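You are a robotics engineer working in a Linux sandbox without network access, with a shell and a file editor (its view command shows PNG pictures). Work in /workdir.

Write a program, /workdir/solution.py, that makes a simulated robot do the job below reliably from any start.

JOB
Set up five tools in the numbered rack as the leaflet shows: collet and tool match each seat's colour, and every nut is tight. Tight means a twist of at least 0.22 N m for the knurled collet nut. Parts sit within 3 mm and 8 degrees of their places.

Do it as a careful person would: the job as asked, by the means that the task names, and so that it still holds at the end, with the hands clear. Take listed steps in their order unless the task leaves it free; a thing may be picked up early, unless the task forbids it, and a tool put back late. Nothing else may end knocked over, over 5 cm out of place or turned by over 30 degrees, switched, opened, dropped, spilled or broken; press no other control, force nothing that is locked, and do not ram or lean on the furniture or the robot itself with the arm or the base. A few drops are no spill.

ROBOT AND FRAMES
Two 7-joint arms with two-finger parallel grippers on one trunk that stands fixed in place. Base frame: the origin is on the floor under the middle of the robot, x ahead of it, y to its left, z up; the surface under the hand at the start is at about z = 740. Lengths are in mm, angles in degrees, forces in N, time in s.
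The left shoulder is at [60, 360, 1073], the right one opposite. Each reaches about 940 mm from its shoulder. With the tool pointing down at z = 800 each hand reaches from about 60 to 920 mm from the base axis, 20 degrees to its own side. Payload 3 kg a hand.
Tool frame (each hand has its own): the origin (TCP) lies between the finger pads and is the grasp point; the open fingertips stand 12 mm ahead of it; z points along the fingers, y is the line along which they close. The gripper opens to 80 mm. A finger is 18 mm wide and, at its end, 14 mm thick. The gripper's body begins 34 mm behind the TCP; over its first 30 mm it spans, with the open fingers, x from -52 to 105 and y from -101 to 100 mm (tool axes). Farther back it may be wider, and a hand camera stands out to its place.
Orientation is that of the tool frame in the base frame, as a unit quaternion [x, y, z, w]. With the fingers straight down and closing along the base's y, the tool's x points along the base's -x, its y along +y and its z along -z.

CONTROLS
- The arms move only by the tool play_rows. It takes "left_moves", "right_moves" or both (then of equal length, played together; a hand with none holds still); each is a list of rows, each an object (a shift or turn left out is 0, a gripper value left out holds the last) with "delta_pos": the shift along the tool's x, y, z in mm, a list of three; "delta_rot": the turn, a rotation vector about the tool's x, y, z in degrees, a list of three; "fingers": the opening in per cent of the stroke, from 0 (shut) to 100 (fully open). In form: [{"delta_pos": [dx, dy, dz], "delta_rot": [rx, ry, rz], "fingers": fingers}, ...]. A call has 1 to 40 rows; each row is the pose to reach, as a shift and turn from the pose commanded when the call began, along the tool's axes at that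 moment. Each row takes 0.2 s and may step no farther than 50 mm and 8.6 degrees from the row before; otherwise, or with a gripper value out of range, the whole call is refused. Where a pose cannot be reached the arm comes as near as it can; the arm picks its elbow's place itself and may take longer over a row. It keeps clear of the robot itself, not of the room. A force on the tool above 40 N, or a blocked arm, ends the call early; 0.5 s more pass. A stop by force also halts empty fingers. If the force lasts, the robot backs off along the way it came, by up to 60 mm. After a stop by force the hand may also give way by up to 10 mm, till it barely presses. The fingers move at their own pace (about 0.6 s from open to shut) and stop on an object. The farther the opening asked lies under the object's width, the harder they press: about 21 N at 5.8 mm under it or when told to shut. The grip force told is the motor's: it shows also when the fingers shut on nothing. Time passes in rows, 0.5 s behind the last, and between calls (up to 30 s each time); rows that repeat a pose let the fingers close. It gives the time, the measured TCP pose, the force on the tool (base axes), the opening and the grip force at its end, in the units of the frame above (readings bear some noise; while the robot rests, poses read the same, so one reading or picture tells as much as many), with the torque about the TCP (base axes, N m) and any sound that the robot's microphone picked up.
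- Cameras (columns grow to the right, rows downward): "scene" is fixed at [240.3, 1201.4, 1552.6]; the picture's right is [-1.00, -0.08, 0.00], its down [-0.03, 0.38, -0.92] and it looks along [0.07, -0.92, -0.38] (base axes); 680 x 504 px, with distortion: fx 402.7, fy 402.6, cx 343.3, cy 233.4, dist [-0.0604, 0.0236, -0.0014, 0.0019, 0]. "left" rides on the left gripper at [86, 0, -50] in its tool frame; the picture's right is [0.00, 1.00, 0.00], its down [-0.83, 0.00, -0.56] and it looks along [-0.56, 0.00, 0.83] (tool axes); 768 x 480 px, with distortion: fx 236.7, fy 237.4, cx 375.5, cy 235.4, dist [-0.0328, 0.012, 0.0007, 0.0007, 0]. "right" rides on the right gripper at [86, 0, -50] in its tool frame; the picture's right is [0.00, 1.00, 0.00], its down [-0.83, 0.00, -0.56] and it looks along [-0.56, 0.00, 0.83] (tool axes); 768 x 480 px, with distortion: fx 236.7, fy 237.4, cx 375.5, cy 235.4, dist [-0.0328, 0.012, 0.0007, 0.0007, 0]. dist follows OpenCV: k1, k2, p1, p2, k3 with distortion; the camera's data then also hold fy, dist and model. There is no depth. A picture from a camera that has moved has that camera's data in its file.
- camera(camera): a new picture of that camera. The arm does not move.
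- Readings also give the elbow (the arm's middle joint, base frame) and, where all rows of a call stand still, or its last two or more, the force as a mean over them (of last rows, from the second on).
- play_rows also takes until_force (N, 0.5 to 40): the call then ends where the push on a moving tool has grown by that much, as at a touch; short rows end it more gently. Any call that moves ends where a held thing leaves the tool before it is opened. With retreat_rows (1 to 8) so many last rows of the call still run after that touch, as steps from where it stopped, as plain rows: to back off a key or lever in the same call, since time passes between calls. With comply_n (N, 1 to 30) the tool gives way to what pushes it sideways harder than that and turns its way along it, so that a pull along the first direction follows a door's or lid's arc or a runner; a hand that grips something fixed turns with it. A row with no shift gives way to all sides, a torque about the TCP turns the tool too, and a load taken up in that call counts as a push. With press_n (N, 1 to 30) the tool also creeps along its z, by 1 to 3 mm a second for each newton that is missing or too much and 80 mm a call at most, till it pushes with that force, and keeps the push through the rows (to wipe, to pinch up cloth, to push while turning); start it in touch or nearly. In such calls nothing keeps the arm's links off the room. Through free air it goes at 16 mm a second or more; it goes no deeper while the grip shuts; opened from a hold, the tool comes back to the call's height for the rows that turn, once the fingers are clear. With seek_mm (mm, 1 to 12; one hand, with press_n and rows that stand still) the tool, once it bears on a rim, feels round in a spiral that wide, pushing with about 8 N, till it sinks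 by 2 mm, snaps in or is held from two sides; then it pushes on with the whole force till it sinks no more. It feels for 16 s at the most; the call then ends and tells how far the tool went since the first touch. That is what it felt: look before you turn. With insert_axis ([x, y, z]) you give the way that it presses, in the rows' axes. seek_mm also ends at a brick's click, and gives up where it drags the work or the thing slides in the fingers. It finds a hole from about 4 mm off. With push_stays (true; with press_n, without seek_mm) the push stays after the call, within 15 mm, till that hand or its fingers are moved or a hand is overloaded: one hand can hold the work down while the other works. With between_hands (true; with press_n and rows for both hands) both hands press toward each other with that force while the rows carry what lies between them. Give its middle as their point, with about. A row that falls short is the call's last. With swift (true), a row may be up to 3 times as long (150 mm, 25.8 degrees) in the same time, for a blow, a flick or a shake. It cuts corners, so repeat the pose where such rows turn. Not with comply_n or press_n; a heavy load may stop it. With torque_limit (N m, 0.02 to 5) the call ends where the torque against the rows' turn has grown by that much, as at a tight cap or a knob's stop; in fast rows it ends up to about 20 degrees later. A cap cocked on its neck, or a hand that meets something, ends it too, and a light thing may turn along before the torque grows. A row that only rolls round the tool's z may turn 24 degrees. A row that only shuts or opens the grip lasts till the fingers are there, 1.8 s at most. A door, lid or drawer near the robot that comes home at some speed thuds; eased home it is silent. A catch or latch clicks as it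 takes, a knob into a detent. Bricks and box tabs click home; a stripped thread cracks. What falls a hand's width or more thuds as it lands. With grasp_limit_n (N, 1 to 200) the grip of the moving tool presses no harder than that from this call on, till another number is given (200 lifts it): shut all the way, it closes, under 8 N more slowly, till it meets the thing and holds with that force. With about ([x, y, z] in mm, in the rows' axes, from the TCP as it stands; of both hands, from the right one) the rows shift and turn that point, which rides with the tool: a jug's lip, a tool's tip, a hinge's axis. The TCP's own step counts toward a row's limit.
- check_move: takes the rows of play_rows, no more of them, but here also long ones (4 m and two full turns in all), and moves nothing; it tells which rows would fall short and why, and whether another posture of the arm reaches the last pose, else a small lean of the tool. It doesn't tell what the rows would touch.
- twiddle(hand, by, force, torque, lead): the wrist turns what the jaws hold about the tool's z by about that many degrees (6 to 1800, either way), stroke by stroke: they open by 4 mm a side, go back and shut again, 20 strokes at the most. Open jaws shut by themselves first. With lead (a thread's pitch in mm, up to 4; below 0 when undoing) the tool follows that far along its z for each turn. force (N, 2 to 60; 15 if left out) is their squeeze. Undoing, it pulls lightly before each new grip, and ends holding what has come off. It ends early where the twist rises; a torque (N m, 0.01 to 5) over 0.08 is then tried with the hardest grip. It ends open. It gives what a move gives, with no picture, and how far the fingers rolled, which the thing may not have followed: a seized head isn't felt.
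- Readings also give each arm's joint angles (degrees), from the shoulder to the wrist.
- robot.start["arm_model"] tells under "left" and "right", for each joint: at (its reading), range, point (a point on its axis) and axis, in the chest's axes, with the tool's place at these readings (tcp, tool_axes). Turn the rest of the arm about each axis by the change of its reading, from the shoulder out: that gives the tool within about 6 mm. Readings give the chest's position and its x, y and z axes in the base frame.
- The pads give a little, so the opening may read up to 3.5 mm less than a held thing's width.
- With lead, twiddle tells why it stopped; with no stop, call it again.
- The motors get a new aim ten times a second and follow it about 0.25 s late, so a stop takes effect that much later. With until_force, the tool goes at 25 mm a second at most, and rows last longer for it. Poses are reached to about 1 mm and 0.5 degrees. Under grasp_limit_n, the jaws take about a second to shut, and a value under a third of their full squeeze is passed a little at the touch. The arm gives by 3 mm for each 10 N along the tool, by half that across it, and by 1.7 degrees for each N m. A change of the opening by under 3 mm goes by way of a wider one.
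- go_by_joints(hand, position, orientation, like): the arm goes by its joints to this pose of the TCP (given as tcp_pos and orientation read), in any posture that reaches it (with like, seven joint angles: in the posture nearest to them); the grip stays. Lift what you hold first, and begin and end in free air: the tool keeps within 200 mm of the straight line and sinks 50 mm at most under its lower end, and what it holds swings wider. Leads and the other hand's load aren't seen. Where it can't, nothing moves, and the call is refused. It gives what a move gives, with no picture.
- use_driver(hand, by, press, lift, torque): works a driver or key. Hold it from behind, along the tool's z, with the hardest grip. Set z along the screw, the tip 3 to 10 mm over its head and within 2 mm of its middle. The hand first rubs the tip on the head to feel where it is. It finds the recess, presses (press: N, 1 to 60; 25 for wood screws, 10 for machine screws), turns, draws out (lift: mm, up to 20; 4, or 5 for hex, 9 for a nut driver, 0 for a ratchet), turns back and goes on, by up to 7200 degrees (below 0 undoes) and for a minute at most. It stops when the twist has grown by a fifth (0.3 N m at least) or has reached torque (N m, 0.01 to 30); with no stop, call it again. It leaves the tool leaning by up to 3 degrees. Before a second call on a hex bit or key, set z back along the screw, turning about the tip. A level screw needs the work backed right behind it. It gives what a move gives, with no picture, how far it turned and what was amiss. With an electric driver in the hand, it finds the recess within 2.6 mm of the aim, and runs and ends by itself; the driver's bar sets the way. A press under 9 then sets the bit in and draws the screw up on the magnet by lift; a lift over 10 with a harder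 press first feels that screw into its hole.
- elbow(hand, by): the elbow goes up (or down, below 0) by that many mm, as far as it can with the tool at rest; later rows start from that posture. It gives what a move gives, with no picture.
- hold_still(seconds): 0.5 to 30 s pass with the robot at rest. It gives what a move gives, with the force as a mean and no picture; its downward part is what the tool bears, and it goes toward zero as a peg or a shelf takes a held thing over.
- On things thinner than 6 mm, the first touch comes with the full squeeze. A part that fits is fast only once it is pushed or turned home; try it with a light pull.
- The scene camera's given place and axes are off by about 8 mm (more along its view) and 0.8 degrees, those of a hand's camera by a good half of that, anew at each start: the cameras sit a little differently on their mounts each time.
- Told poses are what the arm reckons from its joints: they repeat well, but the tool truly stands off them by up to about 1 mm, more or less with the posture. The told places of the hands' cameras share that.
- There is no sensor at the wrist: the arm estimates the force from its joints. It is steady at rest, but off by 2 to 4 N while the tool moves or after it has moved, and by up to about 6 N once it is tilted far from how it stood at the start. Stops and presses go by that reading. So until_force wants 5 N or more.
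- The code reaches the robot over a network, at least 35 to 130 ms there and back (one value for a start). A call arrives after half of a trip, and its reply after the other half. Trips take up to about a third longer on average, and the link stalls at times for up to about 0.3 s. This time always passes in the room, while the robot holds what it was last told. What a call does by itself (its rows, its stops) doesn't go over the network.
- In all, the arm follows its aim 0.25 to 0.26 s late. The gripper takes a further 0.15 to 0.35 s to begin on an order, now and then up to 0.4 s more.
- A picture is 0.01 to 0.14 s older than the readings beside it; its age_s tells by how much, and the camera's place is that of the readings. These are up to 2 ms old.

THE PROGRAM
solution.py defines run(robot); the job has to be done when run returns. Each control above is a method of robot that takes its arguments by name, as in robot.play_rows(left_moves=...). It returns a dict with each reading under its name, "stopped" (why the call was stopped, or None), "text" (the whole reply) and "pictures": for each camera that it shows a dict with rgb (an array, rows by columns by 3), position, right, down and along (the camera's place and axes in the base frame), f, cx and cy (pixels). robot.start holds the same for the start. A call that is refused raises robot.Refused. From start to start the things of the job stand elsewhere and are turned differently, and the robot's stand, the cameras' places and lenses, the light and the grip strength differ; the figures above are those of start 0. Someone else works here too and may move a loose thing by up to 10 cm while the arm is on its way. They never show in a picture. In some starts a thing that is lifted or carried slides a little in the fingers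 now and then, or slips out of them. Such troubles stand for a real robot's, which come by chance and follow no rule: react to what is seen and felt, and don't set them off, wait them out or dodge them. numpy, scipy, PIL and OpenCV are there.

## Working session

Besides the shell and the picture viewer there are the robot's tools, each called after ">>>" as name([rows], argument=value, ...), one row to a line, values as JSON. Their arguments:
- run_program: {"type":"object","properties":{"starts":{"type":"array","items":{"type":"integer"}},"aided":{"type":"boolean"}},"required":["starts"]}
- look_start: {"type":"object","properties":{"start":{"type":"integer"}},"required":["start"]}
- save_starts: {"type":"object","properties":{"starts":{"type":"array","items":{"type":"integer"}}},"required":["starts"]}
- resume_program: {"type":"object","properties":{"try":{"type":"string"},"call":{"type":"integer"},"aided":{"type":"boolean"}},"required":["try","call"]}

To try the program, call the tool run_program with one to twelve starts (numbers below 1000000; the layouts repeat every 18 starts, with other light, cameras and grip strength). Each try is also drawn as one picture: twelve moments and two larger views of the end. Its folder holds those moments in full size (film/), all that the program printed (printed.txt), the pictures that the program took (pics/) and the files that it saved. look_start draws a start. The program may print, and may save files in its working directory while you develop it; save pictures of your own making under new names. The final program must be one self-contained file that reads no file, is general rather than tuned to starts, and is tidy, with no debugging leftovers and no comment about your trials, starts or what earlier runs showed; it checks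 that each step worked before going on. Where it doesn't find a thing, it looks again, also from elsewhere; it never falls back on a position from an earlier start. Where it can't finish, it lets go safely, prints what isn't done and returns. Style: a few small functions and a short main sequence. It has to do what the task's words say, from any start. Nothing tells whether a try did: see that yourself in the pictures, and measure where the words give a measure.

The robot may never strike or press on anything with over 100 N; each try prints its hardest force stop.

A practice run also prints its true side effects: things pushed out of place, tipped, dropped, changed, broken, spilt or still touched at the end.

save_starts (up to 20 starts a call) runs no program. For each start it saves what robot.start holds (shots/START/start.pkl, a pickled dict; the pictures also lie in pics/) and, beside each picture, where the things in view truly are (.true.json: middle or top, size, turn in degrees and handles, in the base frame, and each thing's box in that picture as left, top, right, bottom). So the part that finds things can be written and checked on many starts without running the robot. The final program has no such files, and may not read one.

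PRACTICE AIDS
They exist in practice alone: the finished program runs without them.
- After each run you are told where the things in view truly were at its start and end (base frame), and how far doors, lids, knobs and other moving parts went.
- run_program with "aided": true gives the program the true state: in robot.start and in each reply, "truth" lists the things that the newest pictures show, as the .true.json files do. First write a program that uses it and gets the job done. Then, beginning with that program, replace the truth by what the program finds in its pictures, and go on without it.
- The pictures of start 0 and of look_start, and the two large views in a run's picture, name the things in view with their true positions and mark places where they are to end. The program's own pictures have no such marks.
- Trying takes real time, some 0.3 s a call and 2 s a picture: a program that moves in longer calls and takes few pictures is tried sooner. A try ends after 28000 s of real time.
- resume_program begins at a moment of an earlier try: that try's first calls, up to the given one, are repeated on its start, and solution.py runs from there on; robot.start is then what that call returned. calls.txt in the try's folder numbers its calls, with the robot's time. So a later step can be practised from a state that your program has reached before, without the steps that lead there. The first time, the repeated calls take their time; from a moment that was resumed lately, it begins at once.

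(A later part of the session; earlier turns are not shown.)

```bash
cd /workdir && cat src/d_fixtures.py src/e_parts.py
```

```text
# ---------------------------------------------------------------- finding the fixtures

@dataclass
class Fixture:
    """A thing that stands flat on the bench: the middle of its top and its turn."""
    top: np.ndarray
    yaw: float

    def at(self, points):
        return self.top + points @ turn(Z, self.yaw).T


def outline(half_x, half_y):
    along = np.linspace(-0.95, 0.95, 8)
    corners = np.vstack([lattice(along, [-1, 1], [0]).reshape(-1, 3), lattice([-1, 1], along, [0]).reshape(-1, 3)])
    return corners * [half_x, half_y, 0]


def rectangle(material, half_x, half_y):
    """Marks of a rectangle: its material lies just inside of its outline, and not just outside."""
    return [(material, outline(half_x + d, half_y + d), -np.sign(d) / 2) for d in (-7, -2, 2, 7)]


def find_fixture(views, height, marks, near=None):
    """Where marks (material, points, weight) on a level face fit the views best, and how well."""
    corner, cell = np.array([200.0, -700.0]), 2.0
    plane = lattice(corner[0] + cell * np.arange(500), corner[1] + cell * np.arange(700), [height])[:, :, 0]
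    maps = {material: fused(views, material, plane) for material in {mark[0] for mark in marks}}
    best = (0, near or Fixture(np.array([650, 0, height]), 0.0))
    rounds = [((30, 30), 2, 3, 0.5)] if near else [((300, 560), 8, 30, 3), ((12, 90), 2, 3, 0.5)]
    for reach, step, swing, notch in rounds + [((4, 4), 0.5, 1, 0.2)]:
        found = best[1]
        tops = found.top + lattice(*(np.arange(-r, r, step) for r in reach), [0]).reshape(-1, 3)
        for yaw in found.yaw + np.arange(-swing, swing + notch, notch):
            score = 0
            for material, points, weight in marks:
                cells = np.float32((tops[:, None, :2] + (points @ turn(Z, yaw).T)[:, :2] - corner) / cell)
                score = score + weight * sample(maps[material], cells[..., ::-1]).mean(1)
            if score.max() > best[0]:
                best = (score.max(), Fixture(tops[score.argmax()], yaw))
    return best


def find_rack(views, near=None):
    marks = [(colour, LABELS, 1) for colour in SHANKS if colour != "white"]
    marks += [(colour, LABELS - 37 * Y, -1) for colour in SHANKS if colour != "white"]
    beyond = lattice([-25, 0, 25], [-240, -220, 220, 240], [0]).reshape(-1, 3)
    marks += [("yellow", np.vstack([SEATS - 21 * Y, SEATS + 21 * Y]), 1), ("white", LABELS - 37 * Y, 1), ("steel", beyond, -1)]
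    return find_fixture(views, RACK_TOP, marks + 3 * rectangle("steel", 42, 190), near)


def find_leaflet(views):
    """The middle of the leaflet's foot."""
    foot = lattice([0], np.linspace(-205, 205, 42), [0]).reshape(-1, 3)
    inner, outer = (lattice([6, 12], np.r_[ends, -ends], [0]).reshape(-1, 3) for ends in np.array([[190, 200, 208], [213, 221, 231]]))
    marks = [("wood", foot + d * X, -np.sign(d) / 2) for d in (-9, -2, 2, 9)]
    return find_fixture(views, TABLE, marks + [("wood", inner, -0.6), ("wood", outer, 0.6), ("steel", foot + 130 * X, 0.5)])


def read_labels(views, rack):
    """The colour of each seat's label."""
    window = rack.at(LABELS[:, None] + lattice(range(-12, 13, 3), range(-15, 16, 3), [0]).reshape(-1, 3))
    looks = {colour: fused(views, colour, window).mean(1) * (colour != "white") for colour in SHANKS}
    return max(itertools.permutations(SHANKS), key=lambda order: sum(looks[c][i] for i, c in enumerate(order)))


def label_sightings(views, rack, colours, reach):
    """The middle of each coloured label in each view that shows all of it: (view, label number, pixel)."""
    window = lattice(np.arange(-7 - reach, 7.1 + reach, 0.5), np.arange(-10 - reach, 10.1 + reach, 0.5), [0])
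    for view, (number, colour) in itertools.product(views, enumerate(colours)):
        points = rack.at(LABELS[number] + window.reshape(-1, 3))
        pixels = view.pixels(points)
        weight = view.looks_like(colour, pixels) ** 2
        steep = unit(view.eye - points[0])[2] > 0.55
        if colour != "white" and steep and sample(view.clear, pixels).min() > 0.9 and 500 < weight.sum() < 1500:
            yield view, number, view.pixels(weight @ points / weight.sum())


def calibrate(views, rack, colours):
    """How a camera really sits on its mount, and where it then sees the rack, from the rack's labels."""
    def apply(guess):
        for view in views:
            view.remount(guess[:6])
        return Fixture(rack.top + np.r_[guess[6:8], 0], rack.yaw + guess[8])

    def misses(guess):
        labels = apply(guess).at(LABELS)
        errors = [(view.pixels(labels[number]) - pixel) / 0.4 for view, number, pixel in sightings]
        return np.r_[np.ravel(errors), guess / spread]

    spread = np.array([8, 8, 8, 0.8, 0.8, 0.8, 20, 20, 2])
    guess = np.zeros(9)
    for reach in (9, 4, 3):
        sightings = list(label_sightings(views, apply(guess), colours, reach))
        guess = least_squares(misses, guess, lambda g: approx_fprime(g, misses, spread / 100), loss="soft_l1").x
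    calibrate.info = (len(sightings), np.std(misses(guess)[:-9]) * 0.4, np.sqrt(np.diag(np.linalg.inv((lambda J: J.T @ J)(approx_fprime(guess, misses, spread / 100))))))  # DEV
    return guess[:6], apply(guess)


def grown(relief, margin):
    """A map of heights with all things wider by a margin."""
    return cv2.dilate(relief, disc(round(margin / Bench.CELL)))


def depth_into(relief, points):
    """How deep sets of points reach into a map of heights."""
    return (relief[Bench.cells(points)] - points[..., 2]).max(-1)


class Bench:
    """The fixtures and the loose parts on the bench, with a map of how high things reach."""
    CORNER, CELL = np.array([150.0, -800.0]), 2.0
    GRID = lattice(CORNER[0] + CELL * np.arange(500), CORNER[1] + CELL * np.arange(820), [TABLE])[:, :, 0]

    def __init__(self):
        self.rack = self.stand = self.block = self.leaflet = self.last_seen = None
        self.loose, self.seated, self.mirages, self.fumbles = [], [], [], []
        self.first_views, self.laid_out, self.sweeps = [], [], 0
        self.solid = self.footing = np.float32(self.GRID[..., 2])
        self.clutter = self.solid + 130

    def note_fixtures(self, views):
        """Map the rack and what stands round it; a thing that doesn't show stays where it was last seen."""
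        def seen(found, least, known):
            print("fixture", found)  # DEV
            return found[1] if found[0] > least else known

        self.stand = seen(find_fixture(views, TABLE + 18, rectangle("slate", 119, 47)), 0.5 if self.stand else -1, self.stand)
        self.block = seen(find_fixture(views, RACK_TOP, rectangle("blue", 104, 74.5)), 0.3, self.block)
        self.leaflet = seen(find_leaflet(views), 0.9, self.leaflet)
        self.solid = np.float32(self.GRID[..., 2])
        self.add(self.rack, 43, 191, -68)
        self.add(self.rack, 28, 191)
        self.add(self.rack, 13, 215, -60)
        for end in self.rack.at(np.outer([-184, 184], Y)):
            self.add(Fixture(end, self.rack.yaw), 43, 7)
        self.add(self.rack, 9, 175, 7)
        self.add(self.stand, 120, 48)
        if self.block:
            self.add(self.block, 105, 75.5)
        if self.leaflet:
            self.add(Fixture(self.leaflet.at(146 * X), self.leaflet.yaw), 150, 216, 260, slope=np.tan(np.radians(60)))
        self.footing = self.solid  # as yet without the edges of the rack's top, under which the fingers can reach
        self.add(self.rack, 43, 191)

    def add(self, fixture, half_x, half_y, height=0, slope=0):
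        local = (self.GRID - fixture.top) @ turn(Z, fixture.yaw)
        inside = (abs(local[..., :2]) <= [half_x, half_y]).all(2)
        self.solid = np.maximum(self.solid, np.float32(inside * (fixture.top[2] + height + slope * local[..., 0])))

    @classmethod
    def cells(cls, points):
        return tuple(((points[..., i] - cls.CORNER[i]) / cls.CELL + 0.5).astype(int).clip(0, cls.GRID.shape[i] - 1) for i in (0, 1))

    def area(self):
        return np.array([275, self.rack.top[1] - 620]), np.array([990, self.rack.top[1] + 530])

    def spare(self, shape):
        return [part for part in self.loose if part.shape is shape]

    def lacks(self, shape):
        return (len(SEATS) if shape in (HOLDER, NUT) else 1) - sum(part.shape is shape for part in self.seated)

    def misses(self, shape):
        return self.lacks(shape) > len(self.spare(shape))

    def has_room(self, part):
        return self.misses(part.shape) and not any(overlap(part, other) for other in self.loose)

    def rules_out(self, part):
        """Whether a sighting hangs in the air or is inside of something."""
        if part.in_stand():
            return norm((self.stand.at(HOLES) - part.middle)[:, :2]).min() > 7
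        cloud = part.cloud()
        buried = np.median(self.footing[self.cells(cloud)] - cloud[:, 2]) > 0
        return buried or self.floor(cloud).max() < cloud[:, 2].min() - 8 or any(overlap(part, other) for other in self.seated)

    def credit(self, part):
        """A sighting's score, less for each time that it came to nothing."""
        return part.score - 0.1 * sum(other.shape is part.shape and norm(other.middle - part.middle) < 12 for other in self.mirages)

    def note(self, part):
        self.loose.append(part)
        self.clutter[norm(self.GRID[..., :2] - part.middle[:2]) < part.shape.half + 22] = TABLE

    def lose(self, part):
        """Forget where a part is, all but that it is to be looked for round there."""
        (self.loose if part in self.loose else self.seated).remove(part)
        self.last_seen = part.middle

    def doubt(self, part):
        self.mirages.append(part)
        self.lose(part)

    def floor(self, points):
        return self.solid[self.cells(points)]

    def bears(self, points):
        """Whether there is a level face right under points."""
        before, here, beyond = (self.floor(points + shift * X) for shift in (-4, 0, 4))
        return (abs(here - points[..., 2] - 4) < 11) & ((here == before) | (here == beyond))

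    def relief(self, without=(), under_rack=False):
        heights = np.maximum(self.footing if under_rack else self.solid, self.clutter)
        for part in self.loose + self.seated:
            if part not in without:
                cloud = part.cloud()
                np.maximum.at(heights, self.cells(cloud), np.float32(cloud[:, 2]))
        return heights

    def note_clutter(self, views):
        """Whatever else hides the wood from every side is taken to stand there."""
        self.clutter[:] = TABLE
        standing = ~ndimage.binary_dilation(self.relief() > TABLE, disc(8))
        for height in range(4, 61, 8):
            points = self.GRID[standing] + height * Z
            standing[standing] = np.max([view.bare(view.pixels(points)) for view in views], 0) < 0.6
            standing = ndimage.binary_opening(standing, disc(1))
            self.clutter[ndimage.binary_dilation(standing, disc(2))] = TABLE + height + 6

    def way_out(self, points):
        """A short shift along the bench after which no fixture is right above some points."""
        solid = grown(self.solid, 2)
        for shifts in (circle(distance, 24) for distance in range(0, 90, 4)):
            if (free := depth_into(solid, points + shifts[:, None]) < 25).any():
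                return 1.5 * shifts[free][(shifts[free] @ shifts[free].sum(0)).argmax()]
        return np.zeros(3)

    def open_ways(self, start, end):
        """Level ways between two places, first those that keep a load best off the fixtures and the bench's edges."""
        low, high = self.area()
        rim = ((self.GRID[..., :2] < low + 40) | (self.GRID[..., :2] > high)).any(2)
        risk = 0.06 + cv2.GaussianBlur(np.float32(rim | (self.solid > TABLE)), None, 20)
        steps = np.vstack([np.zeros(3), circle(75, 12), circle(150, 12)])
        corners = np.array([[start, start + a, end + b, end] for a in steps for b in steps])
        corners[..., 2] = min(start[2], end[2])
        legs = np.linspace(corners[:, :-1], corners[:, 1:], 20, endpoint=False, axis=2)
        costs = (risk[self.cells(legs)].mean(2) * norm(np.diff(corners, axis=1))).sum(1)
        return legs[costs.argsort()].reshape(len(costs), -1, 3)

    def hidden(self, points, eye, parts):
        """Whether a fixture or one of some parts is between points and an eye."""
        lines = np.linspace(points, eye, 70)
        cells, heights = self.cells(lines), lines[..., 2]
        inside = heights < np.where(heights > RACK_TOP - 8, self.solid[cells], self.footing[cells])
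        for part in parts:
            near = norm(lines - part.middle) < part.shape.half + 20
            inside[near] |= (norm(lines[near, None] - part.core()) < part.shape.core_radii).any(1)
        return inside.any(0)

    def best_views(self, views, point, count=4):
        """The nearest views that have a free line of sight to a point."""
        def shows(view):
            framed = sample(view.clear, view.pixels(point + circle(9, 4))).min() > 0.9
            return framed and not self.hidden(point[None] + 6 * Z, view.eye, self.seated)[0]

        return list(itertools.islice(filter(shows, sorted(views, key=lambda view: norm(view.eye - point))), count))


# ---------------------------------------------------------------- finding the parts

FAINT, LIKELY, SURE = 0.41, 0.53, 0.63  # scores of sightings


def likeness(shape, views, middles, axes):
    """How well the views show a part in each of many poses, from about 0 to 1."""
    total, weights = np.zeros(len(middles)), 1e-9
    for view in views:
        sight = view.eye - middles
        angle = np.degrees(np.arccos(np.clip(np.sum(unit(sight) * axes, 1), -1, 1)))
        patches, paints, edges, normals, rims = (column[np.rint(angle / 6).astype(int)] for column in shape.sketches)
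        frame, origin = np.float32(frames(axes, sight)), np.float32(middles[:, None])
        across = normals * np.float32(1.5 * norm(sight) / view.picture["f"]).clip(shape.radii.max() / 12)[:, None, None]
        on, inside, outside = (view.pixels(origin + p @ frame) for p in (patches, edges - across, edges + across))
        contrast = np.tanh(norm(view.log_colour(inside) - view.log_colour(outside)) / 0.4)
        polarity = view.looks_like(rims, inside) - view.looks_like(rims, outside)
        seen_on, seen_edge = sample(view.clear, on), sample(view.clear, outside)
        trust = (150 / norm(sight)) ** 2
        total = total + trust * (0.3 * (seen_on * view.looks_like(paints, on)).mean(1)
                                 + (seen_edge * (0.35 * contrast + 0.35 * polarity)).mean(1))
        weights = weights + trust * np.maximum(0.3 * seen_on.mean(1) + 0.7 * seen_edge.mean(1), 0.5)
    return total / weights


def isolation(part, views, bench):
    """How far a part hides wood that ought to show, while the wood round it does show, from 0 to 1."""
    others = [other for other in bench.loose + bench.seated if other.shape is not part.shape]
    cloud, marks = part.cloud() - part.middle, []
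    for view in views:
        ways = circle(1, 24) @ frames(unit(view.eye - part.middle), X)
        rim = cloud[(cloud @ ways.T).argmax(0)]
        points = part.middle + np.array([0.3 * rim, 0.7 * rim, ways * (np.sum(rim * ways, 1)[:, None] + 6)])
        behind = view.eye + (points - view.eye) * (TABLE + 0.5 - view.eye[2]) / (points - view.eye)[..., 2:]
        pixels = view.pixels(points)
        odd = (sample(view.clear, pixels) - view.bare(pixels)) * ~bench.hidden(behind, view.eye, others)
        marks.append(odd[:2].mean() - 2 * odd[2].mean())
    return np.clip(marks or [0], 0, 1).mean()


def judged(part, views, bench):
    """A sighting's score: how many views agree on it, and how well it stands out from the wood."""
    views = bench.best_views(views, part.middle, 5)
    votes = [likeness(part.shape, [view], part.middle[None], part.axis[None])[0] for view in views]
    return np.mean([0.25, *votes]) + 0.15 * np.tanh(isolation(part, views, bench) / 0.2)


def rated(part, views, bench):
    """A sighting with its score: less at an odd tilt, on a label, and where the same showed while no part was there."""
    on_label = norm(bench.rack.at(LABELS) - part.at(part.shape.mark[1])).min() < 20
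    usual = 0.05 * (part.shape is HOLDER) + 0.17 * part.in_stand() - 0.03 * part.shape.oddness(part.axis) - 0.06 * on_label
    before = 0 if any(overlap(part, other) for other in bench.laid_out) else judged(part, bench.first_views, bench)
    return replace(part, score=judged(part, views, bench) + usual - np.clip(before - 0.28, 0, 0.15))


def fit(shape, views, middles, axes, settle, shift=3.0, swing=8.0, rounds=9):
    """The best pose near some guesses; settle() turns any poses into ones that the part can really have."""
    for shrink in 0.7 ** np.arange(rounds):
        middles, axes = settle(middles, axes)
        scores = likeness(shape, views, middles, axes) - 0.03 * shape.oddness(axes)
        best = np.argsort(-scores)[:8]
        part = Part(shape, middles[best[0]], axes[best[0]], scores[best[0]])
        if part.score < 0.4 - 0.25 * shrink:
            break
        kept = np.resize(best, 96 if swing else 40)
        noise = RANDOM.normal(size=(2, len(kept), 3)) * shrink
        noise[:, :len(best)] = 0
        middles, axes = middles[kept] + shift * noise[0], unit(axes[kept] + np.radians(swing) * noise[1])
    return part


def search(shape, views, bench, area, level, tilts, seeds=40):
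    """Likely poses of parts that rest at a level within an area, given by its low and high corner."""
    material, height, size = shape.mark
    ground = lattice(*(np.arange(low, high + 1, 3) for low, high in zip(*area)), [level])[:, :, 0]
    axes = np.vstack([circle(np.sin(t), int(1 + 23.9 * np.sin(t))) + np.cos(t) * Z for t in np.radians(tilts)])
    lifts = np.unique(np.rint((shape.depth(axes) + height * axes[:, 2]) / 4) * 4)
    marks = ndimage.gaussian_filter(np.max([fused(views, material, ground + lift * Z) for lift in lifts], 0), size / 6)
    promise = (marks - ndimage.grey_opening(marks, (1, 2 * size))).clip(None, marks - ndimage.grey_opening(marks, (2 * size, 1)))
    promise *= bench.bears(ground)
    offsets = lattice(*[np.linspace(-0.6, 0.6, 3 if len(axes) > 1 else 7) * size] * 2, [0]).reshape(-1, 1, 3)
    found = []
    while len(found) < seeds and promise.max() > 0.06:
        seed = ground[np.unravel_index(promise.argmax(), promise.shape)]
        promise[norm(ground - seed) < 1.6 * size] = 0
        if near := bench.best_views(views, seed + lifts[0] * Z):
            guesses = (seed + offsets - height * axes).reshape(-1, 3), np.tile(axes, (len(offsets), 1))
            found.append(fit(shape, near, *guesses, resting(shape, level), swing=8 * (len(axes) > 1)))
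    return found


def sightings(shape, views, bench, area, fallen=True):
    """What views seem to show of missing parts in an area, the likeliest first: as they are laid out, or also fallen."""
    area, found = np.clip(area, *bench.area()), []
    if shape in TOOLS.values():
        found += search(shape, views, bench, around(bench.stand.top, 130), TABLE + 4, [0])
    rests = [shape.rests] if shape is HOLDER else [[tilt] for tilt in shape.rests if fallen or tilt == 0]
    for level, tilts in itertools.product((TABLE, bench.stand.top[2], RACK_TOP) if fallen else (TABLE,), rests):
        found += search(shape, views, bench, area, level, tilts)
    found = [rated(part, views, bench) for part in found if part.score > 0.3 and not bench.rules_out(part)]
    return sorted((part for part in found if part.score > FAINT and bench.has_room(part)), key=bench.credit, reverse=True)


def around(point, reach):
    return point[:2] - reach, point[:2] + reach


def refit(part, views, reach=6):
    """A resting part's pose as close views show it."""
    shape, swing = part.shape, 6 * (abs(part.axis[2]) < 0.999)
    middles = part.middle + lattice(*[np.arange(-reach, reach + 1, 1.5)] * 2, [0]).reshape(-1, 3)
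    settle = resting(shape, part.middle[2] - shape.depth(part.axis))
    part = fit(shape, views, middles, np.tile(part.axis, (len(middles), 1)), settle, 1.5, swing)
    return centred(part, views, lattice(*[np.linspace(-1.5, 1.5, 13)] * 2, [0]).reshape(-1, 3))


def centred(part, views, shifts):
    """The part at the middle of those shifts that the views support best."""
    scores = likeness(part.shape, views, part.middle + shifts, np.tile(part.axis, (len(shifts), 1)))
    weights = (scores - scores.max() + 0.04).clip(0)
    return replace(part, middle=part.middle + weights @ shifts / weights.sum(), score=scores.max())


def resting(shape, level):
    return lambda middles, axes: (np.c_[middles[:, :2], level + shape.depth(axes)], axes)


def overlap(one, other):
    return (norm(one.core()[:, None] - other.core()) < 0.55 * (one.shape.core_radii[:, None] + other.shape.core_radii)).any()
```

```bash
cd /workdir && cat src/f_arm.py src/g_plan.py
```

```text
# ---------------------------------------------------------------- the arms

class Failed(Exception):
    """A step did not work."""


def box(xs, ys, zs, step):
    """Points on the faces of a box."""
    sides = zip((xs, ys, zs), (step, step, 2 * step))
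    points = lattice(*(np.linspace(low, high, (high - low) // gap + 2) for (low, high), gap in sides))
    points[1:-1, 1:-1, 1:-1] = np.nan
    return points[~np.isnan(points[..., 0])]


CAMERA = np.array([86.0, 0, -50])
FINGER = np.vstack([box((-9, 9), (0, 14), (-2, 12), 5), box((-9, 9), (0, 21), (-14, -2), 7), box((-10, 10), (0, 27), (-34, -14), 7)])
PALM = np.vstack([box((-20, 20), (-102, 102), (-103, -34), 8), box((-52, -20), (-16, 16), (-76, -42), 8),
                  box((70, 108), (-16, 16), (-80, -44), 8), box((20, 80), (-16, 16), (-110, -70), 9),
                  box((-30, 30), (40, 96), (-150, -103), 14), *(circle(46 + z / 20, 16) - z * Z for z in range(105, 330, 22))])
KNUCKLE = np.vstack([circle(58 * np.sin(a), int(1 + 14 * np.sin(a))) - 58 * np.cos(a) * Z for a in (0, 0.4, 0.8, 1.3)])


def fingers(gap):
    return [(FINGER + gap / 2 * Y) * [1, side, 1] for side in (1, -1)]


@dataclass
class Pose:
    """The place and the axes of a hand, or many of them."""
    place: np.ndarray
    axes: np.ndarray

    def __add__(self, shift):
        return Pose(self.place + shift, self.axes)

    def __getitem__(self, index):
        return Pose(self.place[index], self.axes[index])

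    def at(self, points):
        return self.place[..., None, :] + points @ self.axes.mT

    def outside(self, held):
        return replace(held, middle=self.place + self.axes @ held.middle, axis=self.axes @ held.axis)

    def inside(self, part):
        return replace(part, middle=(part.middle - self.place) @ self.axes, axis=part.axis @ self.axes)

    def angle(self, other):
        return norm(rotvec(self.axes.mT @ other.axes))


def joined(*poses):
    return Pose(np.vstack([pose.place for pose in poses]), np.vstack([pose.axes.reshape(-1, 3, 3) for pose in poses]))


def paced(path, step):
    """A path cut into rows of at most a step each; a fast one begins and ends gently."""
    effort = np.maximum(norm(np.diff(path.place, axis=0)) / step, path[1:].angle(path[:-1]) / min(8, step / 2))
    effort = np.r_[0, np.cumsum(effort + 1e-6)]
    count = int(effort[-1]) + (3 if step > 10 else 1)
    rows = np.minimum(np.minimum(np.arange(count), np.arange(count)[::-1]) + 1, 3 if step > 10 else 1)
    times = np.cumsum(rows) / rows.sum() * effort[-1]
    places = np.column_stack([np.interp(times, effort, column) for column in path.place.T])
    return Pose(places, Slerp(effort, Rotation.from_matrix(path.axes))(times).as_matrix())


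class Chain:
    """An arm's joints."""

    def __init__(self, start, side):
        model, chest, origin = start["arm_model"][side], np.array(start["chest axes"]), start["chest position"]
        self.zero, (self.low, self.high) = np.array(model["at"]), np.array(model["range"]).T
        self.points, self.axes = model["point"] @ chest + origin, unit(model["axis"] @ chest)
        self.tool = Pose(model["tcp"] @ chest + origin, Rotation.from_matrix((model["tool_axes"] @ chest).T).as_matrix())

    def forward(self, joints):
        """The hand's poses in many postures, and a point on each joint's axis and that axis."""
        spin, shift, points, axes = np.tile(np.eye(3), (len(joints), 1, 1)), 0, [], []
        for point, axis, angles in zip(self.points, self.axes, (joints - self.zero).T):
            points.append(spin @ point + shift)
            axes.append(spin @ axis)
            spin = spin @ turn(axis, angles)
            shift = points[-1] - spin @ point
        return Pose(spin @ self.tool.place + shift, spin @ self.tool.axes), points, axes

    def forearm(self, joints):
        """Points on the underside of the forearm and the wrist, which bulge toward the other arm, in many postures."""
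        _, points, axes = self.forward(joints)
        back, inward = unit(points[3] - points[5]), axes[5] * -np.sign(self.axes[5, 1] * self.points[0, 1])
        middles = [points[5] + b * back + i * inward for b, i in ((0, 0), (0, 40), (0, 78), (65, 78), (130, 55), (195, 15), (260, 0))]
        return np.hstack([middle[:, None] + KNUCKLE for middle in middles])

    def solve(self, poses):
        """The postures for many poses, and how awkward each is: without end where the pose is out of reach."""
        joints = np.tile([0.0, 10, 0, 110, 0, 60, 0], (len(poses.place), 1))
        joints[:, 0] = np.degrees(np.arctan2(*(poses.place - self.points[0]).T[1::-1]))
        for done in np.linspace(0, 1, 36):
            reached, points, axes = self.forward(joints)
            slopes = np.dstack([np.cross(axes, reached.place - points) / 300, axes]).transpose(1, 2, 0)
            error = np.c_[(poses.place - reached.place) / 300, np.radians(rotvec(poses.axes @ reached.axes.mT))]
            relax = np.radians(joints) * [0, 0, -0.4, 0, -0.1, 0, 0] * (done < 0.7)
            wanted = error[..., None] - slopes @ relax[..., None]
            change = relax + (slopes.mT @ np.linalg.solve(slopes @ slopes.mT + 2e-3 * np.eye(6), wanted))[..., 0]
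            change *= np.eye(7)[6] if done < 0.05 else 0.3 / np.maximum(abs(change).max(1, keepdims=True), 0.3)
            joints += np.degrees(change)
            joints[:, :6] = joints[:, :6].clip(self.low[:6] + 6, self.high[:6] - 6)
        middle = (self.low + self.high) / 2
        joints[:, 6] = (joints[:, 6] - middle[6] + 180) % 360 + middle[6] - 180
        room = np.minimum(self.high - joints, joints - self.low - [0, 0, 0, 30, 0, 0, 0]).min(1)
        cost = (joints[:, 2] / 60) ** 2 + (joints[:, 4] / 90) ** 2 + (1 - room / 20).clip(0)
        return joints, np.where((norm(error) < 3e-3) & (room > 4), cost, np.inf)


class Arm:
    """One arm with its gripper and its camera."""

    def __init__(self, robot, side, bench):
        self.robot, self.side, self.bench = robot, side, bench
        self.sign = 1 if side == "left" else -1
        self.chain = Chain(robot.start, side)
        self.mount, self.eye, self.gain = np.zeros(6), CAMERA, None
        self.held = None  # the part in the fingers, in the tool frame
        self.other, self.parked = None, False
        self.wariness = 0  # how much higher it travels after it has met something unforeseen
        self.read(robot.start)
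        self.aim = self.pose

    def read(self, reply):
        place, turned, joints, self.gap = (reply[f"{self.side}_{name}"]
                                           for name in ("tcp_pos", "orientation", "joint angles", "finger_gap"))
        self.pose, self.joints = Pose(np.array(place, float), Rotation.from_quat(turned).as_matrix()), np.array(joints)

    def play(self, rows, aim, **limits):
        """Play rows that lead to an aim. Tells why the hand did not get there, if it did not."""
        reply = self.robot.play_rows(**{f"{self.side}_moves": rows}, **limits)
        self.read(reply)
        short = norm(self.pose.place - aim.place) > 3 or self.pose.angle(aim) > 2
        stop = reply["stopped"] or next((name for name in reply if short and "out of reach" in name), "")
        self.aim = self.pose if stop else aim
        if self.held and (self.gap < 1.5 or "left the tool" in stop):
            self.lose()
        return stop

    def lose(self):
        lost, self.held = self.pose.outside(self.held), None
        self.bench.last_seen = lost.middle
        self.follow(self.aim + 10 * Z, 5, gap=2 * lost.shape.radii.max() + 11)
        raise Failed(f"the {lost.shape.name} slipped out of the fingers")

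    def follow(self, path, step, gap=None, **limits):
        path = paced(joined(self.aim, path), step)
        opening = {} if gap is None else {"fingers": min(gap / 0.8, 100)}
        for first in range(0, len(path.place), 40):
            poses, start = path[first:first + 40], self.aim
            shifts, turns = (poses.place - start.place) @ start.axes, rotvec(start.axes.T @ poses.axes)
            rows = [{"delta_pos": s, "delta_rot": t, **opening} for s, t in zip(shifts.tolist(), turns.tolist())]
            if stop := self.play(rows, poses[-1], **limits):
                return stop
        return ""

    def move(self, path, step=25, gap=None):
        """Move through free air; the next move then makes up for what this one was off."""
        if stop := self.follow(path, step, gap):
            raise Failed(stop)
        self.aim = self.pose

    def feel(self, pose, step=2.5, force=6):
        """Move slowly where the hand may meet something. Tells whether it did."""
        return bool(self.follow(pose, step, until_force=force))

    def set_gap(self, gap):
        return self.play([{"fingers": min(gap / 0.8, 100)}], self.aim)

    def roll(self, degrees, step, **limits):
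        angles = np.linspace(0, degrees, int(abs(degrees) / step) + 2)[1:].tolist()
        aim = Pose(self.aim.place, self.aim.axes @ turn(Z, degrees))
        return self.play([{"delta_rot": [0, 0, angle]} for angle in angles], aim, **limits)

    def wrist_roll(self):
        """How far the hand is rolled from the middle of its wrist's range."""
        chain = self.chain
        return np.sign(chain.axes[6] @ chain.tool.axes[:, 2]) * (self.joints[6] - (chain.low[6] + chain.high[6]) / 2)

    def lifts(self, poses, margin, gap=None):
        """How far poses have to rise for the arm and its load to clear everything by a margin."""
        load = [self.held.cloud()[::5]] if self.held else []
        relief = grown(self.bench.relief().clip(TABLE + 40), margin) + margin
        hand = joined(poses).at(np.vstack([PALM, *fingers(gap or self.gap), *load]))
        forearm = self.chain.forearm(self.chain.solve(joined(poses))[0])
        return depth_into(relief, np.hstack([hand, forearm])).clip(0).reshape(poses.place.shape[:-1])

    def raised(self, pose, lift):
        """A pose lifted, and drawn in as far as the arm's length asks for."""
        poses = joined(*(pose + lift * Z + pull * unit(self.chain.points[0] - pose.place) for pull in range(0, 130, 4)))
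        return poses[(self.chain.solve(poses)[1] < np.inf).argmax()]

    def way_to(self, goal, joints):
        """The way that turns all joints evenly; a load is carried low and over the open bench if the arm reaches that."""
        even = self.chain.forward(np.linspace(self.joints, joints, 61)[1:])[0]
        for way in self.bench.open_ways(self.aim.place, goal.place)[[0, 2, 5, 12, 30]] if self.held else []:
            path = Pose(way, even.axes)
            if self.chain.solve(path + self.lifts(path, 24)[:, None] * Z)[1].max() < np.inf:
                return path
        return even

    def go(self, goal, gap=None):
        """Go up, across and down to a pose, or as near above it as there is ample room."""
        if not self.other.parked and not self.parked_at(goal):
            self.other.park()
        self.parked = False
        self.back_out()
        if lift := self.lifts(self.aim, 8):
            self.move(self.raised(self.aim, lift + 5), 15)
        above = self.raised(goal, self.lifts(goal, 10, gap))
        joints = self.chain.solve(joined(above))[0][0]
        near = norm(above.place - self.aim.place) < 130 and above.angle(self.aim) < 40
        path = paced(joined(self.aim, above), 10) if near else self.way_to(above, joints)
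        path += ndimage.maximum_filter1d(self.lifts(path, 10 if near else 24, gap), 3)[:, None] * Z + self.wariness * Z
        stop = self.follow(joined(path[:-1], above), 35 if self.held else 48, gap)
        if "out of reach" in stop:
            self.go_by_joints(self.raised(above, 70), joints)
            stop = self.follow(above, 25, gap)
        if stop:
            self.wariness = min(self.wariness + 20, 60)
            self.feel(self.raised(self.aim, 50), 5, 20)
            raise Failed(stop)
        self.aim = self.pose

    def back_out(self):
        """Draw the fingers and their load out from under whatever may be right above them."""
        points = self.aim.at(np.vstack(fingers(self.gap) + ([self.held.cloud()[::5]] if self.held else [])))
        if (shift := self.bench.way_out(points)).any():
            self.feel(joined(self.aim + 4 * Z, self.aim + 4 * Z + shift), 5, 15)

    def go_by_joints(self, goal, joints):
        self.follow(self.raised(self.aim, 70), 25)
        try:
            self.read(self.robot.go_by_joints(hand=self.side, position=goal.place.tolist(), like=joints.tolist(),
                                              orientation=Rotation.from_matrix(goal.axes).as_quat().tolist()))
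        except self.robot.Refused as refusal:
            raise Failed(f"the {self.side} arm finds no way") from refusal
        self.aim = self.pose

    def parked_at(self, pose):
        return norm(pose.place - [330, 520 * self.sign, 1050]) < 1

    def park(self):
        self.go(Pose(np.array([330.0, 520 * self.sign, 1050]), down()))
        self.parked = True

    def picture(self):
        gripper = [self.pose.at(points) for points in (np.array([[20, 0, -30]]), *fingers(self.gap))]
        return {**self.robot.camera(camera=self.side)["pictures"][self.side], "gripper": gripper}

    def view(self, picture=None):
        view = View(picture or self.picture(), self.mount, self.gain)
        view.unmask(*view.picture["gripper"])
        return view

    def look_at(self, point, like, height=115, offsets=(-45, 45)):
        """Views down onto a point from places along the tool's y, with the hand turned much like a given pose."""
        axes = np.array([down(yaw, pitch) for yaw in range(0, 360, 15) for pitch in (8, 20, 34)])
        stations = [Pose(point + height * Z + axes @ (offset * Y - self.eye), axes) for offset in offsets]
        lifts = np.max([self.lifts(poses, 14) for poses in stations], 0)
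        stations = [poses + lifts[:, None] * Z for poses in stations]
        costs = stations[0].angle(like) / 30 + lifts / 30 + np.max([self.chain.solve(poses)[1] for poses in stations], 0)
        if costs.min() == np.inf:
            raise Failed(f"the {self.side} hand can't look at {point.round()}")
        views = []
        for pose in sorted((poses[costs.argmin()] for poses in stations), key=lambda pose: norm(pose.place - self.aim.place)):
            self.go(pose)
            views.append(self.view())
        return views


# ---------------------------------------------------------------- choosing how to take a part

NOSE, NOSE_WIDTH = 45, 24.5  # how far from its middle a holder is taken, and how thick it is there


@dataclass(eq=False)
class Grip:
    held: Part  # in the tool frame
    width: float
    cost: float = 0.0
    level: bool = False  # whether it takes a lying part as if that lay level
    play: float = 11.0  # how much wider than the part the fingers open


def pinch(shape, height, lean, width, cost=0.0, shallow=False):
    """A grip across a part's axis with the fingers leaning from it; a shallow one keeps them off the bench under it."""
    axis, across = turn(Y, -lean) @ -Z, turn(Y, -lean) @ X * np.sign(lean)
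    overhang = shallow * max(0, (FINGER @ across).max() - width / 2 + 2)
    return Grip(Part(shape, overhang * across - height * axis, axis), width, cost + abs(lean) / 30, shallow)


def grips(shape):
    """The grips with which a part can be put into its place."""
    if shape is HOLDER:
        return [pinch(shape, NOSE, lean, NOSE_WIDTH) for lean in range(-90, 1, 10)]
    tool = shape in TOOLS.values()
    bite, width = (7.5, 33) if shape is NUT else (26, 2 * shape.radii.max()) if tool else (10, 18.4)
    lying = () if shape is NUT else (60, 70, 80, 90) if tool else (45, 55, 65)
    return ([pinch(shape, shape.half - bite + (FINGER @ turn(Y, -lean) @ Z).max(), lean, width, abs(lean - 1) / 30)
             for lean in range(-60, 51, 10)]
            + [pinch(shape, 13, side * lean, width, 5 - lean / 30, True) for side in (1, -1) for lean in lying])


def spare_grips(shape):
    """Further grips, with which a part can be taken to a better spot: across it, or from end to end of it or its flange."""
    if shape is HOLDER:
        return ([Grip(Part(shape, 28.7 * Z - 15.5 * axis, axis), 18, 3, True) for axis in (Y, -Y)]
                + [pinch(shape, height, side * lean, width, cost) for side in (1, -1) for lean in range(60, 121, 15)
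                   for height, width, cost in ((14, 45.5, 0), (-6, 30, 0.5), (-14, 28, 1))])
    radius = shape.radii.max()
    return ([Grip(Part(shape, (reach - radius) * Z, axis), 2 * shape.half, reach / 3, True)
             for reach in np.array([14, 17]) + radius / 5 for axis in (Y, -Y) if shape.half < 20]
            + [pinch(shape, (80 - lean) / 9, side * lean, 2 * radius, 1, True) for side in (1, -1) for lean in range(45, 136, 15)])


def odd_grips(shape):
    """Grips for a part in a tight spot. It may lie askew between the fingers, which turn it as they close."""
    radius, slender = shape.radii.max(), shape.half > 20
    heights = {HOLDER: (-10, 14), NUT: (0,)}.get(shape, np.array([-0.35, 0.1, 0.45]) * shape.half)
    leans = [(lean, 2) for lean in (63, 68, 78, 90, 105, 120, 130, 137)] + [(lean, 0.7 * radius) for lean in (80, 90, 100)]
    for height, (lean, above), skew in itertools.product(heights, leans, range(0, 360, 15)):
        axis, below = turn(Y, -lean) @ turn(X, skew) @ -Z, turn(Y, -lean) @ X
        held = Part(shape, max(0, (FINGER @ below).max() - radius + above) * below - height * axis, axis)
        cloud, endwise = held.cloud(), abs(axis[1]) > 0.99
        between = cloud[(abs(cloud[:, 0]) < 10) & (cloud[:, 2] < 14), 1]
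        width = 2 * shape.half if endwise else 0.9 * min(2 * radius, 26)
        if np.ptp(between) < 77 and (endwise or not slender or abs(axis[1]) < 0.8):
            held.middle -= (between.min() + between.max()) / 2 * Y
            yield Grip(held, width, 8 * abs(axis[1]) * norm(axis[::2]) + np.ptp(between) / 20 + above / 3, shape is not HOLDER,
                       min(np.ptp(between) + 11, 80) - width)


def levelled(part):
    """A part that lies a little aslant as it would lie if it were tipped level."""
    if abs(part.axis[2]) > 0.35:
        return part
    axis, radius = unit(part.axis * [1, 1, 0]), part.shape.radii.max()
    return replace(part, middle=part.middle + radius * part.axis[2] * axis + (radius - part.shape.depth(part.axis)) * Z, axis=axis)


def hand_poses(held, part):
    """The poses of the hand, spun round a part's axis, in which what it holds is where the part is."""
    level = np.cross(part.axis, Z) + 1e-4 * Y
    axes = frames(part.axis, level).T @ turn(Z, np.arange(0, 360, 10)) @ frames(held.axis, Y + 1e-4 * X)
    return Pose(part.middle - axes @ held.middle, axes)


def surroundings(bench, parts):
    """Maps of what is round some parts, one for the palm and one for the fingers: with the least margin, then with wider ones."""
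    maps = [bench.relief(parts), bench.relief(parts, under_rack=parts[0].middle[2] < TABLE + 22)]
    return [[grown(relief, margin) + np.where(relief > TABLE, rise, min(rise, 1.5)) for relief in maps]
            for margin, rise in ((2, 1), (12, 3), (6, 3), (4, 2))]


def intrusion(poses, gap, maps):
    return np.maximum(depth_into(maps[0], poses.at(PALM)), depth_into(maps[1], poses.at(np.vstack(fingers(gap)))))


def crowding(poses, gap, reliefs):
    """The cost of how near the hand comes to other things: without end where it would touch them."""
    rolls = abs(poses.axes[:, 2, 1])
    costs = np.where((rolls < 0.52) & (poses.axes[:, 2, 2] < 0.1), 6 * rolls, np.inf)
    for back, chosen in ((0, True), (15, rolls > 0.1), (35, rolls > 0.1)):
        chosen = chosen & (costs < np.inf)
        costs[chosen] += np.where(intrusion((poses + back * upward(poses))[chosen], gap, reliefs[0]) > 0, np.inf, 0)
    close = costs < np.inf
    for maps, cost in zip(reliefs[1:], (0.5, 1.0, 2.0)):
        close[close] = intrusion(poses[close], gap, maps) > 0
        costs[close] += cost
    return costs


def upward(poses):
    """The way up that keeps a part midway between the fingers."""
    return unit(Z - poses.axes[..., 2:, 1] * poses.axes[..., 1])


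def strain(arm, poses, reliefs):
    """The cost of how awkward poses are for an arm and of how near its forearm comes to other things."""
    joints, costs = arm.chain.solve(poses)
    nearness = np.interp(depth_into(reliefs[1][0], arm.chain.forearm(joints)), [-25, 0], [0, 2], right=np.inf)
    return np.maximum(costs, arm.chain.solve(poses + 60 * Z)[1]) + nearness


def best_poses(arms, ways, parts):
    """For each arm and grip, the cost and the pose of the best way to have the hand at one of some parts."""
    bench, reliefs = arms[0].bench, surroundings(arms[0].bench, parts)
    options = [joined(*(hand_poses(grip.held, levelled(part) if grip.level else part) for part in parts)) for grip in ways]
    tight = np.concatenate([crowding(poses, grip.width + grip.play, reliefs) for grip, poses in zip(ways, options)])
    poses, found = joined(*options)[tight < np.inf], []
    for fumble in bench.fumbles if len(poses.place) else []:
        tight[tight < np.inf] += (norm(poses.place - fumble.place) < 15) * (2 + 2 * (poses.angle(fumble) < 15))
    for arm in arms:
        costs = tight.copy()
        if len(poses.place):
            costs[tight < np.inf] += strain(arm, poses, reliefs) + poses.angle(arm.pose) / (90 if len(arms) == 1 else 600)
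        found += [(row.min(), poses[row.argmin()]) for row, poses in zip(costs.reshape(len(ways), -1), options)]
    return found


@dataclass
class Plan:
    cost: float
    arm: Arm
    part: Part
    grip: Grip
    pose: Pose
    ways: list
    goals: list


def best_plan(arms, parts, ways, goals):
    """The best way to take one of some parts to one of some goals; its cost is without end if there is none."""
    plans = [Plan(grip.cost + cost + 0.3 * arm.parked, arm, part, grip, pose, ways, goals) for part in parts
             for (arm, grip), (cost, pose) in zip(itertools.product(arms, ways), best_poses(arms, ways, [part]))]
    plans = sorted(plans, key=lambda plan: plan.cost)[:100]
    likely = [grip for grip in ways if any(plan.grip is grip for plan in plans)]
    puts = dict(zip(itertools.product(arms, likely), best_poses(arms, likely, goals)))
    return min((replace(plan, cost=plan.cost + puts[plan.arm, plan.grip][0]) for plan in plans), key=lambda plan: plan.cost)


def best_route(arms, parts, goal):
    """The best plan toward a goal: straight there, or to a spot from which that is easy, or else to any free spot."""
    shape, bench = goal.shape, arms[0].bench
    direct = best_plan(arms, parts, grips(shape), [goal])
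    if direct.cost < (6 if shape is HOLDER else np.inf):
        return direct
    places = free_places(bench, shape, 90)
    costs = [best_plan(arms, [place], grips(shape), [goal]).cost for place in places]
    handy = [place for place, cost in zip(places, costs) if cost <= min(costs) + 1]
    relay = best_plan(arms, parts, spare_grips(shape), handy)
    if direct.cost < relay.cost + 3:
        return direct
    for goals in (handy, places + free_places(bench, shape, 112)):
        if relay.cost == np.inf:
            relay = best_plan(arms, parts, [*spare_grips(shape), *odd_grips(shape)], goals)
    return relay


@dataclass
class Push:
    cost: float
    arm: Arm
    pose: Pose
    gap: float
    shift: np.ndarray


def roomier(bench, part, relief):
    """For each way in which a part can slide to where there is more room: shifts along it, and what each is worth."""
    heights, core = np.float32(bench.relief([part]) - part.middle[2]), part.core()
    crowd = cv2.GaussianBlur(heights.clip(0, 8) * 3, None, 6) + cv2.GaussianBlur(heights.clip(0, 50) / 2, None, 25)
    for shifts in circle(1, 36)[:, None] * np.arange(0, 181, 6)[:, None]:
        free = np.cumprod(depth_into(relief, core + shifts[:, None]) <= max(depth_into(relief, core), 0))
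        falls = bench.floor(part.middle + 1.2 * shifts) < part.middle[2] - 40
        worth = -crowd[Bench.cells(core + shifts[:, None])].mean(1) - norm(shifts) / 80 - 6 * falls
        worth = (worth - worth[0]) * free
        if worth.max() > 1:
            yield shifts[:worth.argmax() + 1], worth[:worth.argmax() + 1]


def pushes(arms, part):
    """The ways to push a part to where there is more room, with shut fingers or with one of the open ones."""
    reliefs, cloud = surroundings(arms[0].bench, [part]), part.cloud() - part.middle
    for (shifts, worths), side in itertools.product(roomier(arms[0].bench, part, reliefs[0][1]), (0, 1, -1)):
        way, aside, gap = unit(shifts[-1]), unit(np.cross(Z, shifts[-1])), 80 * abs(side)
        rear = part.middle + ((cloud[abs(cloud @ aside) < 20] @ way).min() - 18) * way + (cloud[:, 2].min() + 2) * Z
        axes = np.array([frames(Z, way).T @ down(yaw + swing, pitch) @ turn(X, 15 * side) for yaw in range(0, 360, 90)
                         for swing in (-20, 0, 20) for pitch in (-25, 0, 25, 45, 60)])
        tips = axes @ [0, 47 * side, TIP] - 9 * axes[..., 0] * np.sign(axes[:, 2:, 0].round(2))
        poses = joined(*(Pose(rear + offset * aside - tips, axes) for offset in (0, -4, 4, -8, 8)))
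        costs = np.repeat([0, 0.5, 0.5, 2, 2], len(axes)) + 3 * abs(poses.axes[..., 1] @ way * (poses.axes[..., 1] @ aside))
        lifts, best, reach = np.zeros(len(costs)), np.zeros(len(costs)), np.zeros((len(costs), 3))
        for shift, worth in zip(shifts, worths):
            low = lifts < 0.75 * np.ptp(cloud[:, 2]) - 2
            lifts[low] = np.maximum(lifts[low], intrusion(poses[low] + shift, gap, reliefs[0]))
            better = (lifts < 0.75 * np.ptp(cloud[:, 2]) - 2) & (worth - lifts / 5 > best)
            best[better], reach[better] = worth - lifts[better] / 5, shift + lifts[better, None] * Z
        poses, costs, reach = (poses + reach * Z)[best > 0.5], (costs - best)[best > 0.5], reach[best > 0.5]
        for arm in arms if len(costs) else []:
            total = costs + strain(arm, poses, reliefs) + abs(side) / 2
            yield Push(total.min(), arm, poses[total.argmin()], gap, reach[total.argmin()] * [1, 1, 0])


def free_places(bench, shape, tilt):
    """Ways to put a part down at a tilt on a free spot that both hands reach."""
    room = ndimage.distance_transform_edt(bench.relief() <= TABLE) * Bench.CELL
    merit = room.clip(0, 60 + shape.half) - norm(Bench.GRID - [430, 0, TABLE]) / 6
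    spot = Bench.GRID[np.unravel_index(merit.argmax(), merit.shape)]
    axes = circle(np.sin(np.radians(tilt)), 8 if tilt else 1) + np.cos(np.radians(tilt)) * Z
    return [Part(shape, spot + shape.depth(axis) * Z, axis) for axis in axes]
```

```bash
cd /workdir && cat src/h_look.py
```

```text
# ---------------------------------------------------------------- looking round

SHAPES = [HOLDER, NUT, *COLLETS.values(), *TOOLS.values()]


def shoot(arm, stations):
    """Pictures from stations: the camera's place, and the hand's yaw and pitch."""
    pictures = []
    for eye, yaw, pitch in stations:
        axes = down(yaw * arm.sign, pitch)
        arm.go(Pose(eye - axes @ CAMERA, axes), gap=80)
        pictures.append(arm.picture())
    return pictures


def sweep(arm, shift=0):
    """Pictures of an arm's half of the bench."""
    places = [(450, 150), (450, 370), (450, 590), (740, 590), (740, 370), (740, 150)]
    stations = [(np.array([x, y * arm.sign, 1040]) + shift, -80, 15) for x, y in places]
    return shoot(arm, stations + [(np.array([600, 300 * arm.sign, 1040]) + shift, 0, 10)])


def survey(arms, bench):
    """Find the rack, tune the cameras on it and map the bench. Tells the colours of the seats."""
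    pictures = {arm: sweep(arm) for arm in arms}
    for shift in (-70 * Z, 60 * X, None):
        views = [View(picture, arm.mount, colour_gain(pictures[arm])) for arm in arms for picture in pictures[arm]]
        score, rack = find_rack(views)
        print("rack", score, rack)  # DEV
        if score > 1:
            break
        if shift is None:
            raise Failed("the rack is not to be seen")
        pictures = {arm: pictures[arm] + sweep(arm, shift) for arm in arms}
    colours, racks, views = read_labels(views, rack), [], []
    for arm in arms[::-1]:
        near = rack.at(np.array([-33, arm.sign * 80, 0]))
        stations = [([0, 0, 220], -80, 10), ([-100, 0, 160], 0, 0), ([50, 0, 180], 0, 30), ([0, 0, 220], 70, 10)]
        arm.gain = colour_gain(pictures[arm])
        pictures[arm] += shoot(arm, [(near + offset, yaw, pitch) for offset, yaw, pitch in stations])
        own = [View(picture, arm.mount, arm.gain) for picture in pictures[arm]]
        arm.mount, rack = calibrate(own, find_rack(own[-4:], rack)[1], colours)
        arm.eye = (own[-1].eye - arm.pose.place) @ arm.pose.axes
        print("calibrated", arm.side, arm.mount, rack, colours, calibrate.info)  # DEV
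        racks, views = racks + [rack], views + [arm.view(picture) for picture in pictures[arm]]
    bench.rack = Fixture(np.mean([rack.top for rack in racks], 0), np.mean([rack.yaw for rack in racks]))
    bench.note_fixtures(views)
    arm = nearest(arms, bench.stand.top)
    views += map(arm.view, shoot(arm, [(bench.stand.top + [x, 150 * arm.sign, 190], -90, 0) for x in (-90, 0, 90)]))
    note_parts(bench, views)
    return colours


def note_parts(bench, views):
    """Note how the parts are laid out."""
    found = [part for shape in SHAPES for part in sightings(shape, views, bench, bench.area(), fallen=False)]
    for part in sorted(found, key=bench.credit, reverse=True):
        if part.score > LIKELY and bench.has_room(part):
            bench.note(part)
    print("parts", *(f"\n   {p.shape.name} {p.middle} {p.axis} {p.score:.2f}" for p in bench.loose))  # DEV
    bench.first_views, bench.laid_out = views, list(bench.loose)
    bench.note_clutter(views)


def nearest(arms, point):
    """The arm that best reaches a point."""
    return min(arms, key=lambda arm: max(norm(arm.chain.points[0] - point), 740) + 10 * arm.parked)


def look_round(arms, point, height, offsets):
    """Views down onto a point from two rows of places that cross above it, as far as an arm gets there."""
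    arm, views = nearest(arms, point), []
    for yaw in (0, -80):
        with contextlib.suppress(Failed):
            views += arm.look_at(point, Pose(point, down(yaw * arm.sign)), height, offsets)
    return views


def follow_up(arms, bench, hints, count):
    """Note the plain ones among some sightings and look closely at a number of others. Tells those that stay in doubt."""
    checked, doubtful = [], []
    for hint in filter(bench.has_room, hints):
        print(f"hint {hint.shape.name} {hint.middle} {hint.axis} {hint.score:.2f} {bench.credit(hint):.2f}", TRUE(arms[0], hint)) if len(checked) < count and all(norm(hint.middle - place) > 25 for place in checked) else 0  # DEV
        if bench.credit(hint) > SURE:
            bench.note(hint)
        elif len(checked) < count and all(norm(hint.middle - place) > 25 for place in checked):
            checked.append(hint.middle)
            bench.loose.append(hint)
            views = look_round(arms, hint.middle, 115 + hint.shape.half, (-60, 60))
            bench.loose.remove(hint)
            seen = sightings(hint.shape, views, bench, around(hint.middle, 30 + hint.shape.half))[:1]
            print("examined", *(f"{p.middle} {p.axis} {p.score:.2f} {TRUE(arms[0], p)}" for p in seen))  # DEV
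            if seen and seen[0].score > LIKELY:
                bench.note(seen[0])
            else:
                bench.mirages.append(hint)
                doubtful += seen
    return doubtful


def hunt(arms, bench, shape):
    """Look for a missing part: first round where it was last seen, then all over the bench."""
    spot, bench.last_seen, views, doubtful = bench.last_seen, None, [], []
    if spot is not None:
        views += look_round(arms, np.r_[spot[:2].clip([400, -560], [780, 560]), TABLE], 250, (-110, 0, 110))
        doubtful += follow_up(arms, bench, sightings(shape, views, bench, around(spot, 190)), 3)
    if bench.misses(shape):
        bench.sweeps += 1
        shift = RANDOM.uniform([-50, -60, -60], [20, 60, 0])
        views += [arm.view(picture) for arm in arms for picture in sweep(arm, shift)]
        bench.note_fixtures(views)
        doubtful += follow_up(arms, bench, sightings(shape, views, bench, bench.area()), 7)
        bench.note_clutter(views)
    if doubtful and not bench.spare(shape):
        bench.note(max(doubtful, key=bench.credit))
        print("last resort", bench.loose[-1].middle, bench.loose[-1].score)  # DEV


def inspect(arm, part, like):
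    """Look closely at a loose part; tells where it is."""
    bench, mark = arm.bench, part.at(part.shape.mark[1])
    views = arm.look_at(mark, like, 150 if part.shape is HOLDER else 125)
    seen = refit(part, bench.best_views(views, mark))
    print(f"inspect {part.shape.name} {seen.middle} {seen.axis} {seen.score:.2f} moved {seen.middle - part.middle}", TRUE(arm, seen))  # DEV
    if seen.score < (FAINT if norm(seen.middle - part.middle) < 5 else LIKELY) or bench.rules_out(seen):
        bench.doubt(part)
        raise Failed(f"the {part.shape.name} is not where it was seen")
    bench.loose[bench.loose.index(part)] = seen
    return seen


def check_hold(arm):
    """Look at how a holder has swung in the fingers. Tells whether that differs from what was known."""
    held, pose, view = arm.held, arm.pose, arm.view()
    axes = (turn(Y, np.arange(-12, 97, 2)) @ -Z)[:, None]
    middles = lattice([-4, -2, 0, 2], [0], -NOSE - np.arange(-2, 13, 2)).reshape(-1, 3) @ frames(axes[:, 0], np.cross(axes[:, 0], Y))
    middles, axes = middles.reshape(-1, 3), np.broadcast_to(axes, middles.shape).reshape(-1, 3)
    scores = likeness(HOLDER, [view], pose.at(middles), axes @ pose.axes.T)
    weights = (scores - scores.max() + 0.03).clip(0) * (axes @ axes[scores.argmax()] > 0.99)
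    arm.held = Part(HOLDER, weights @ middles / weights.sum(), unit(weights @ axes))
    print(f"hold holder {scores.max():.2f} lean {LEAN(held):.1f} {LEAN(arm.held):.1f} {arm.held.at(NOSE)} gap {arm.gap}", TRUE(arm, pose.outside(arm.held)))  # DEV
    return norm(arm.held.at(-HOLDER.half) - held.at(-HOLDER.half)) > 4


def find_slots(view, holder):
    """Where the middle of a holder that stands in a seat is, and the yaw of its slots, from a view down onto it."""
    def light(points):
        return view.log_colour(view.pixels(points + 24.5 * Z)).mean(-1)

    middles = holder.middle + lattice(*[np.linspace(-4, 4, 33)] * 2, [0]).reshape(-1, 3)
    rings = light(middles[:, None, None] + np.array([circle(radius, 60) for radius in np.arange(21, 24.1, 0.5)]))
    middle = middles[(rings[:, 3:] - rings[:, :-3]).clip(0, 0.7).mean(2).max(1).argmax()]
    yaws = np.arange(0, 180, 0.5)
    strips = lattice([-11.5, -10, 10, 11.5, -7, -5.5, -2, 2, 5.5, 7], np.r_[-20.5:-17:1, 17.5:21:1], [0])[:, :, 0]
    strips = light(middle + strips @ turn(Z, yaws).mT[:, None]).mean(2)
    contrast = ndimage.gaussian_filter1d(strips[:, 4:].mean(1) - strips[:, :4].mean(1), 4, mode="wrap")
    print("slot", middle - holder.middle, yaws[contrast.argmax()], contrast.max())  # DEV
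    return middle, yaws[contrast.argmax()]
```

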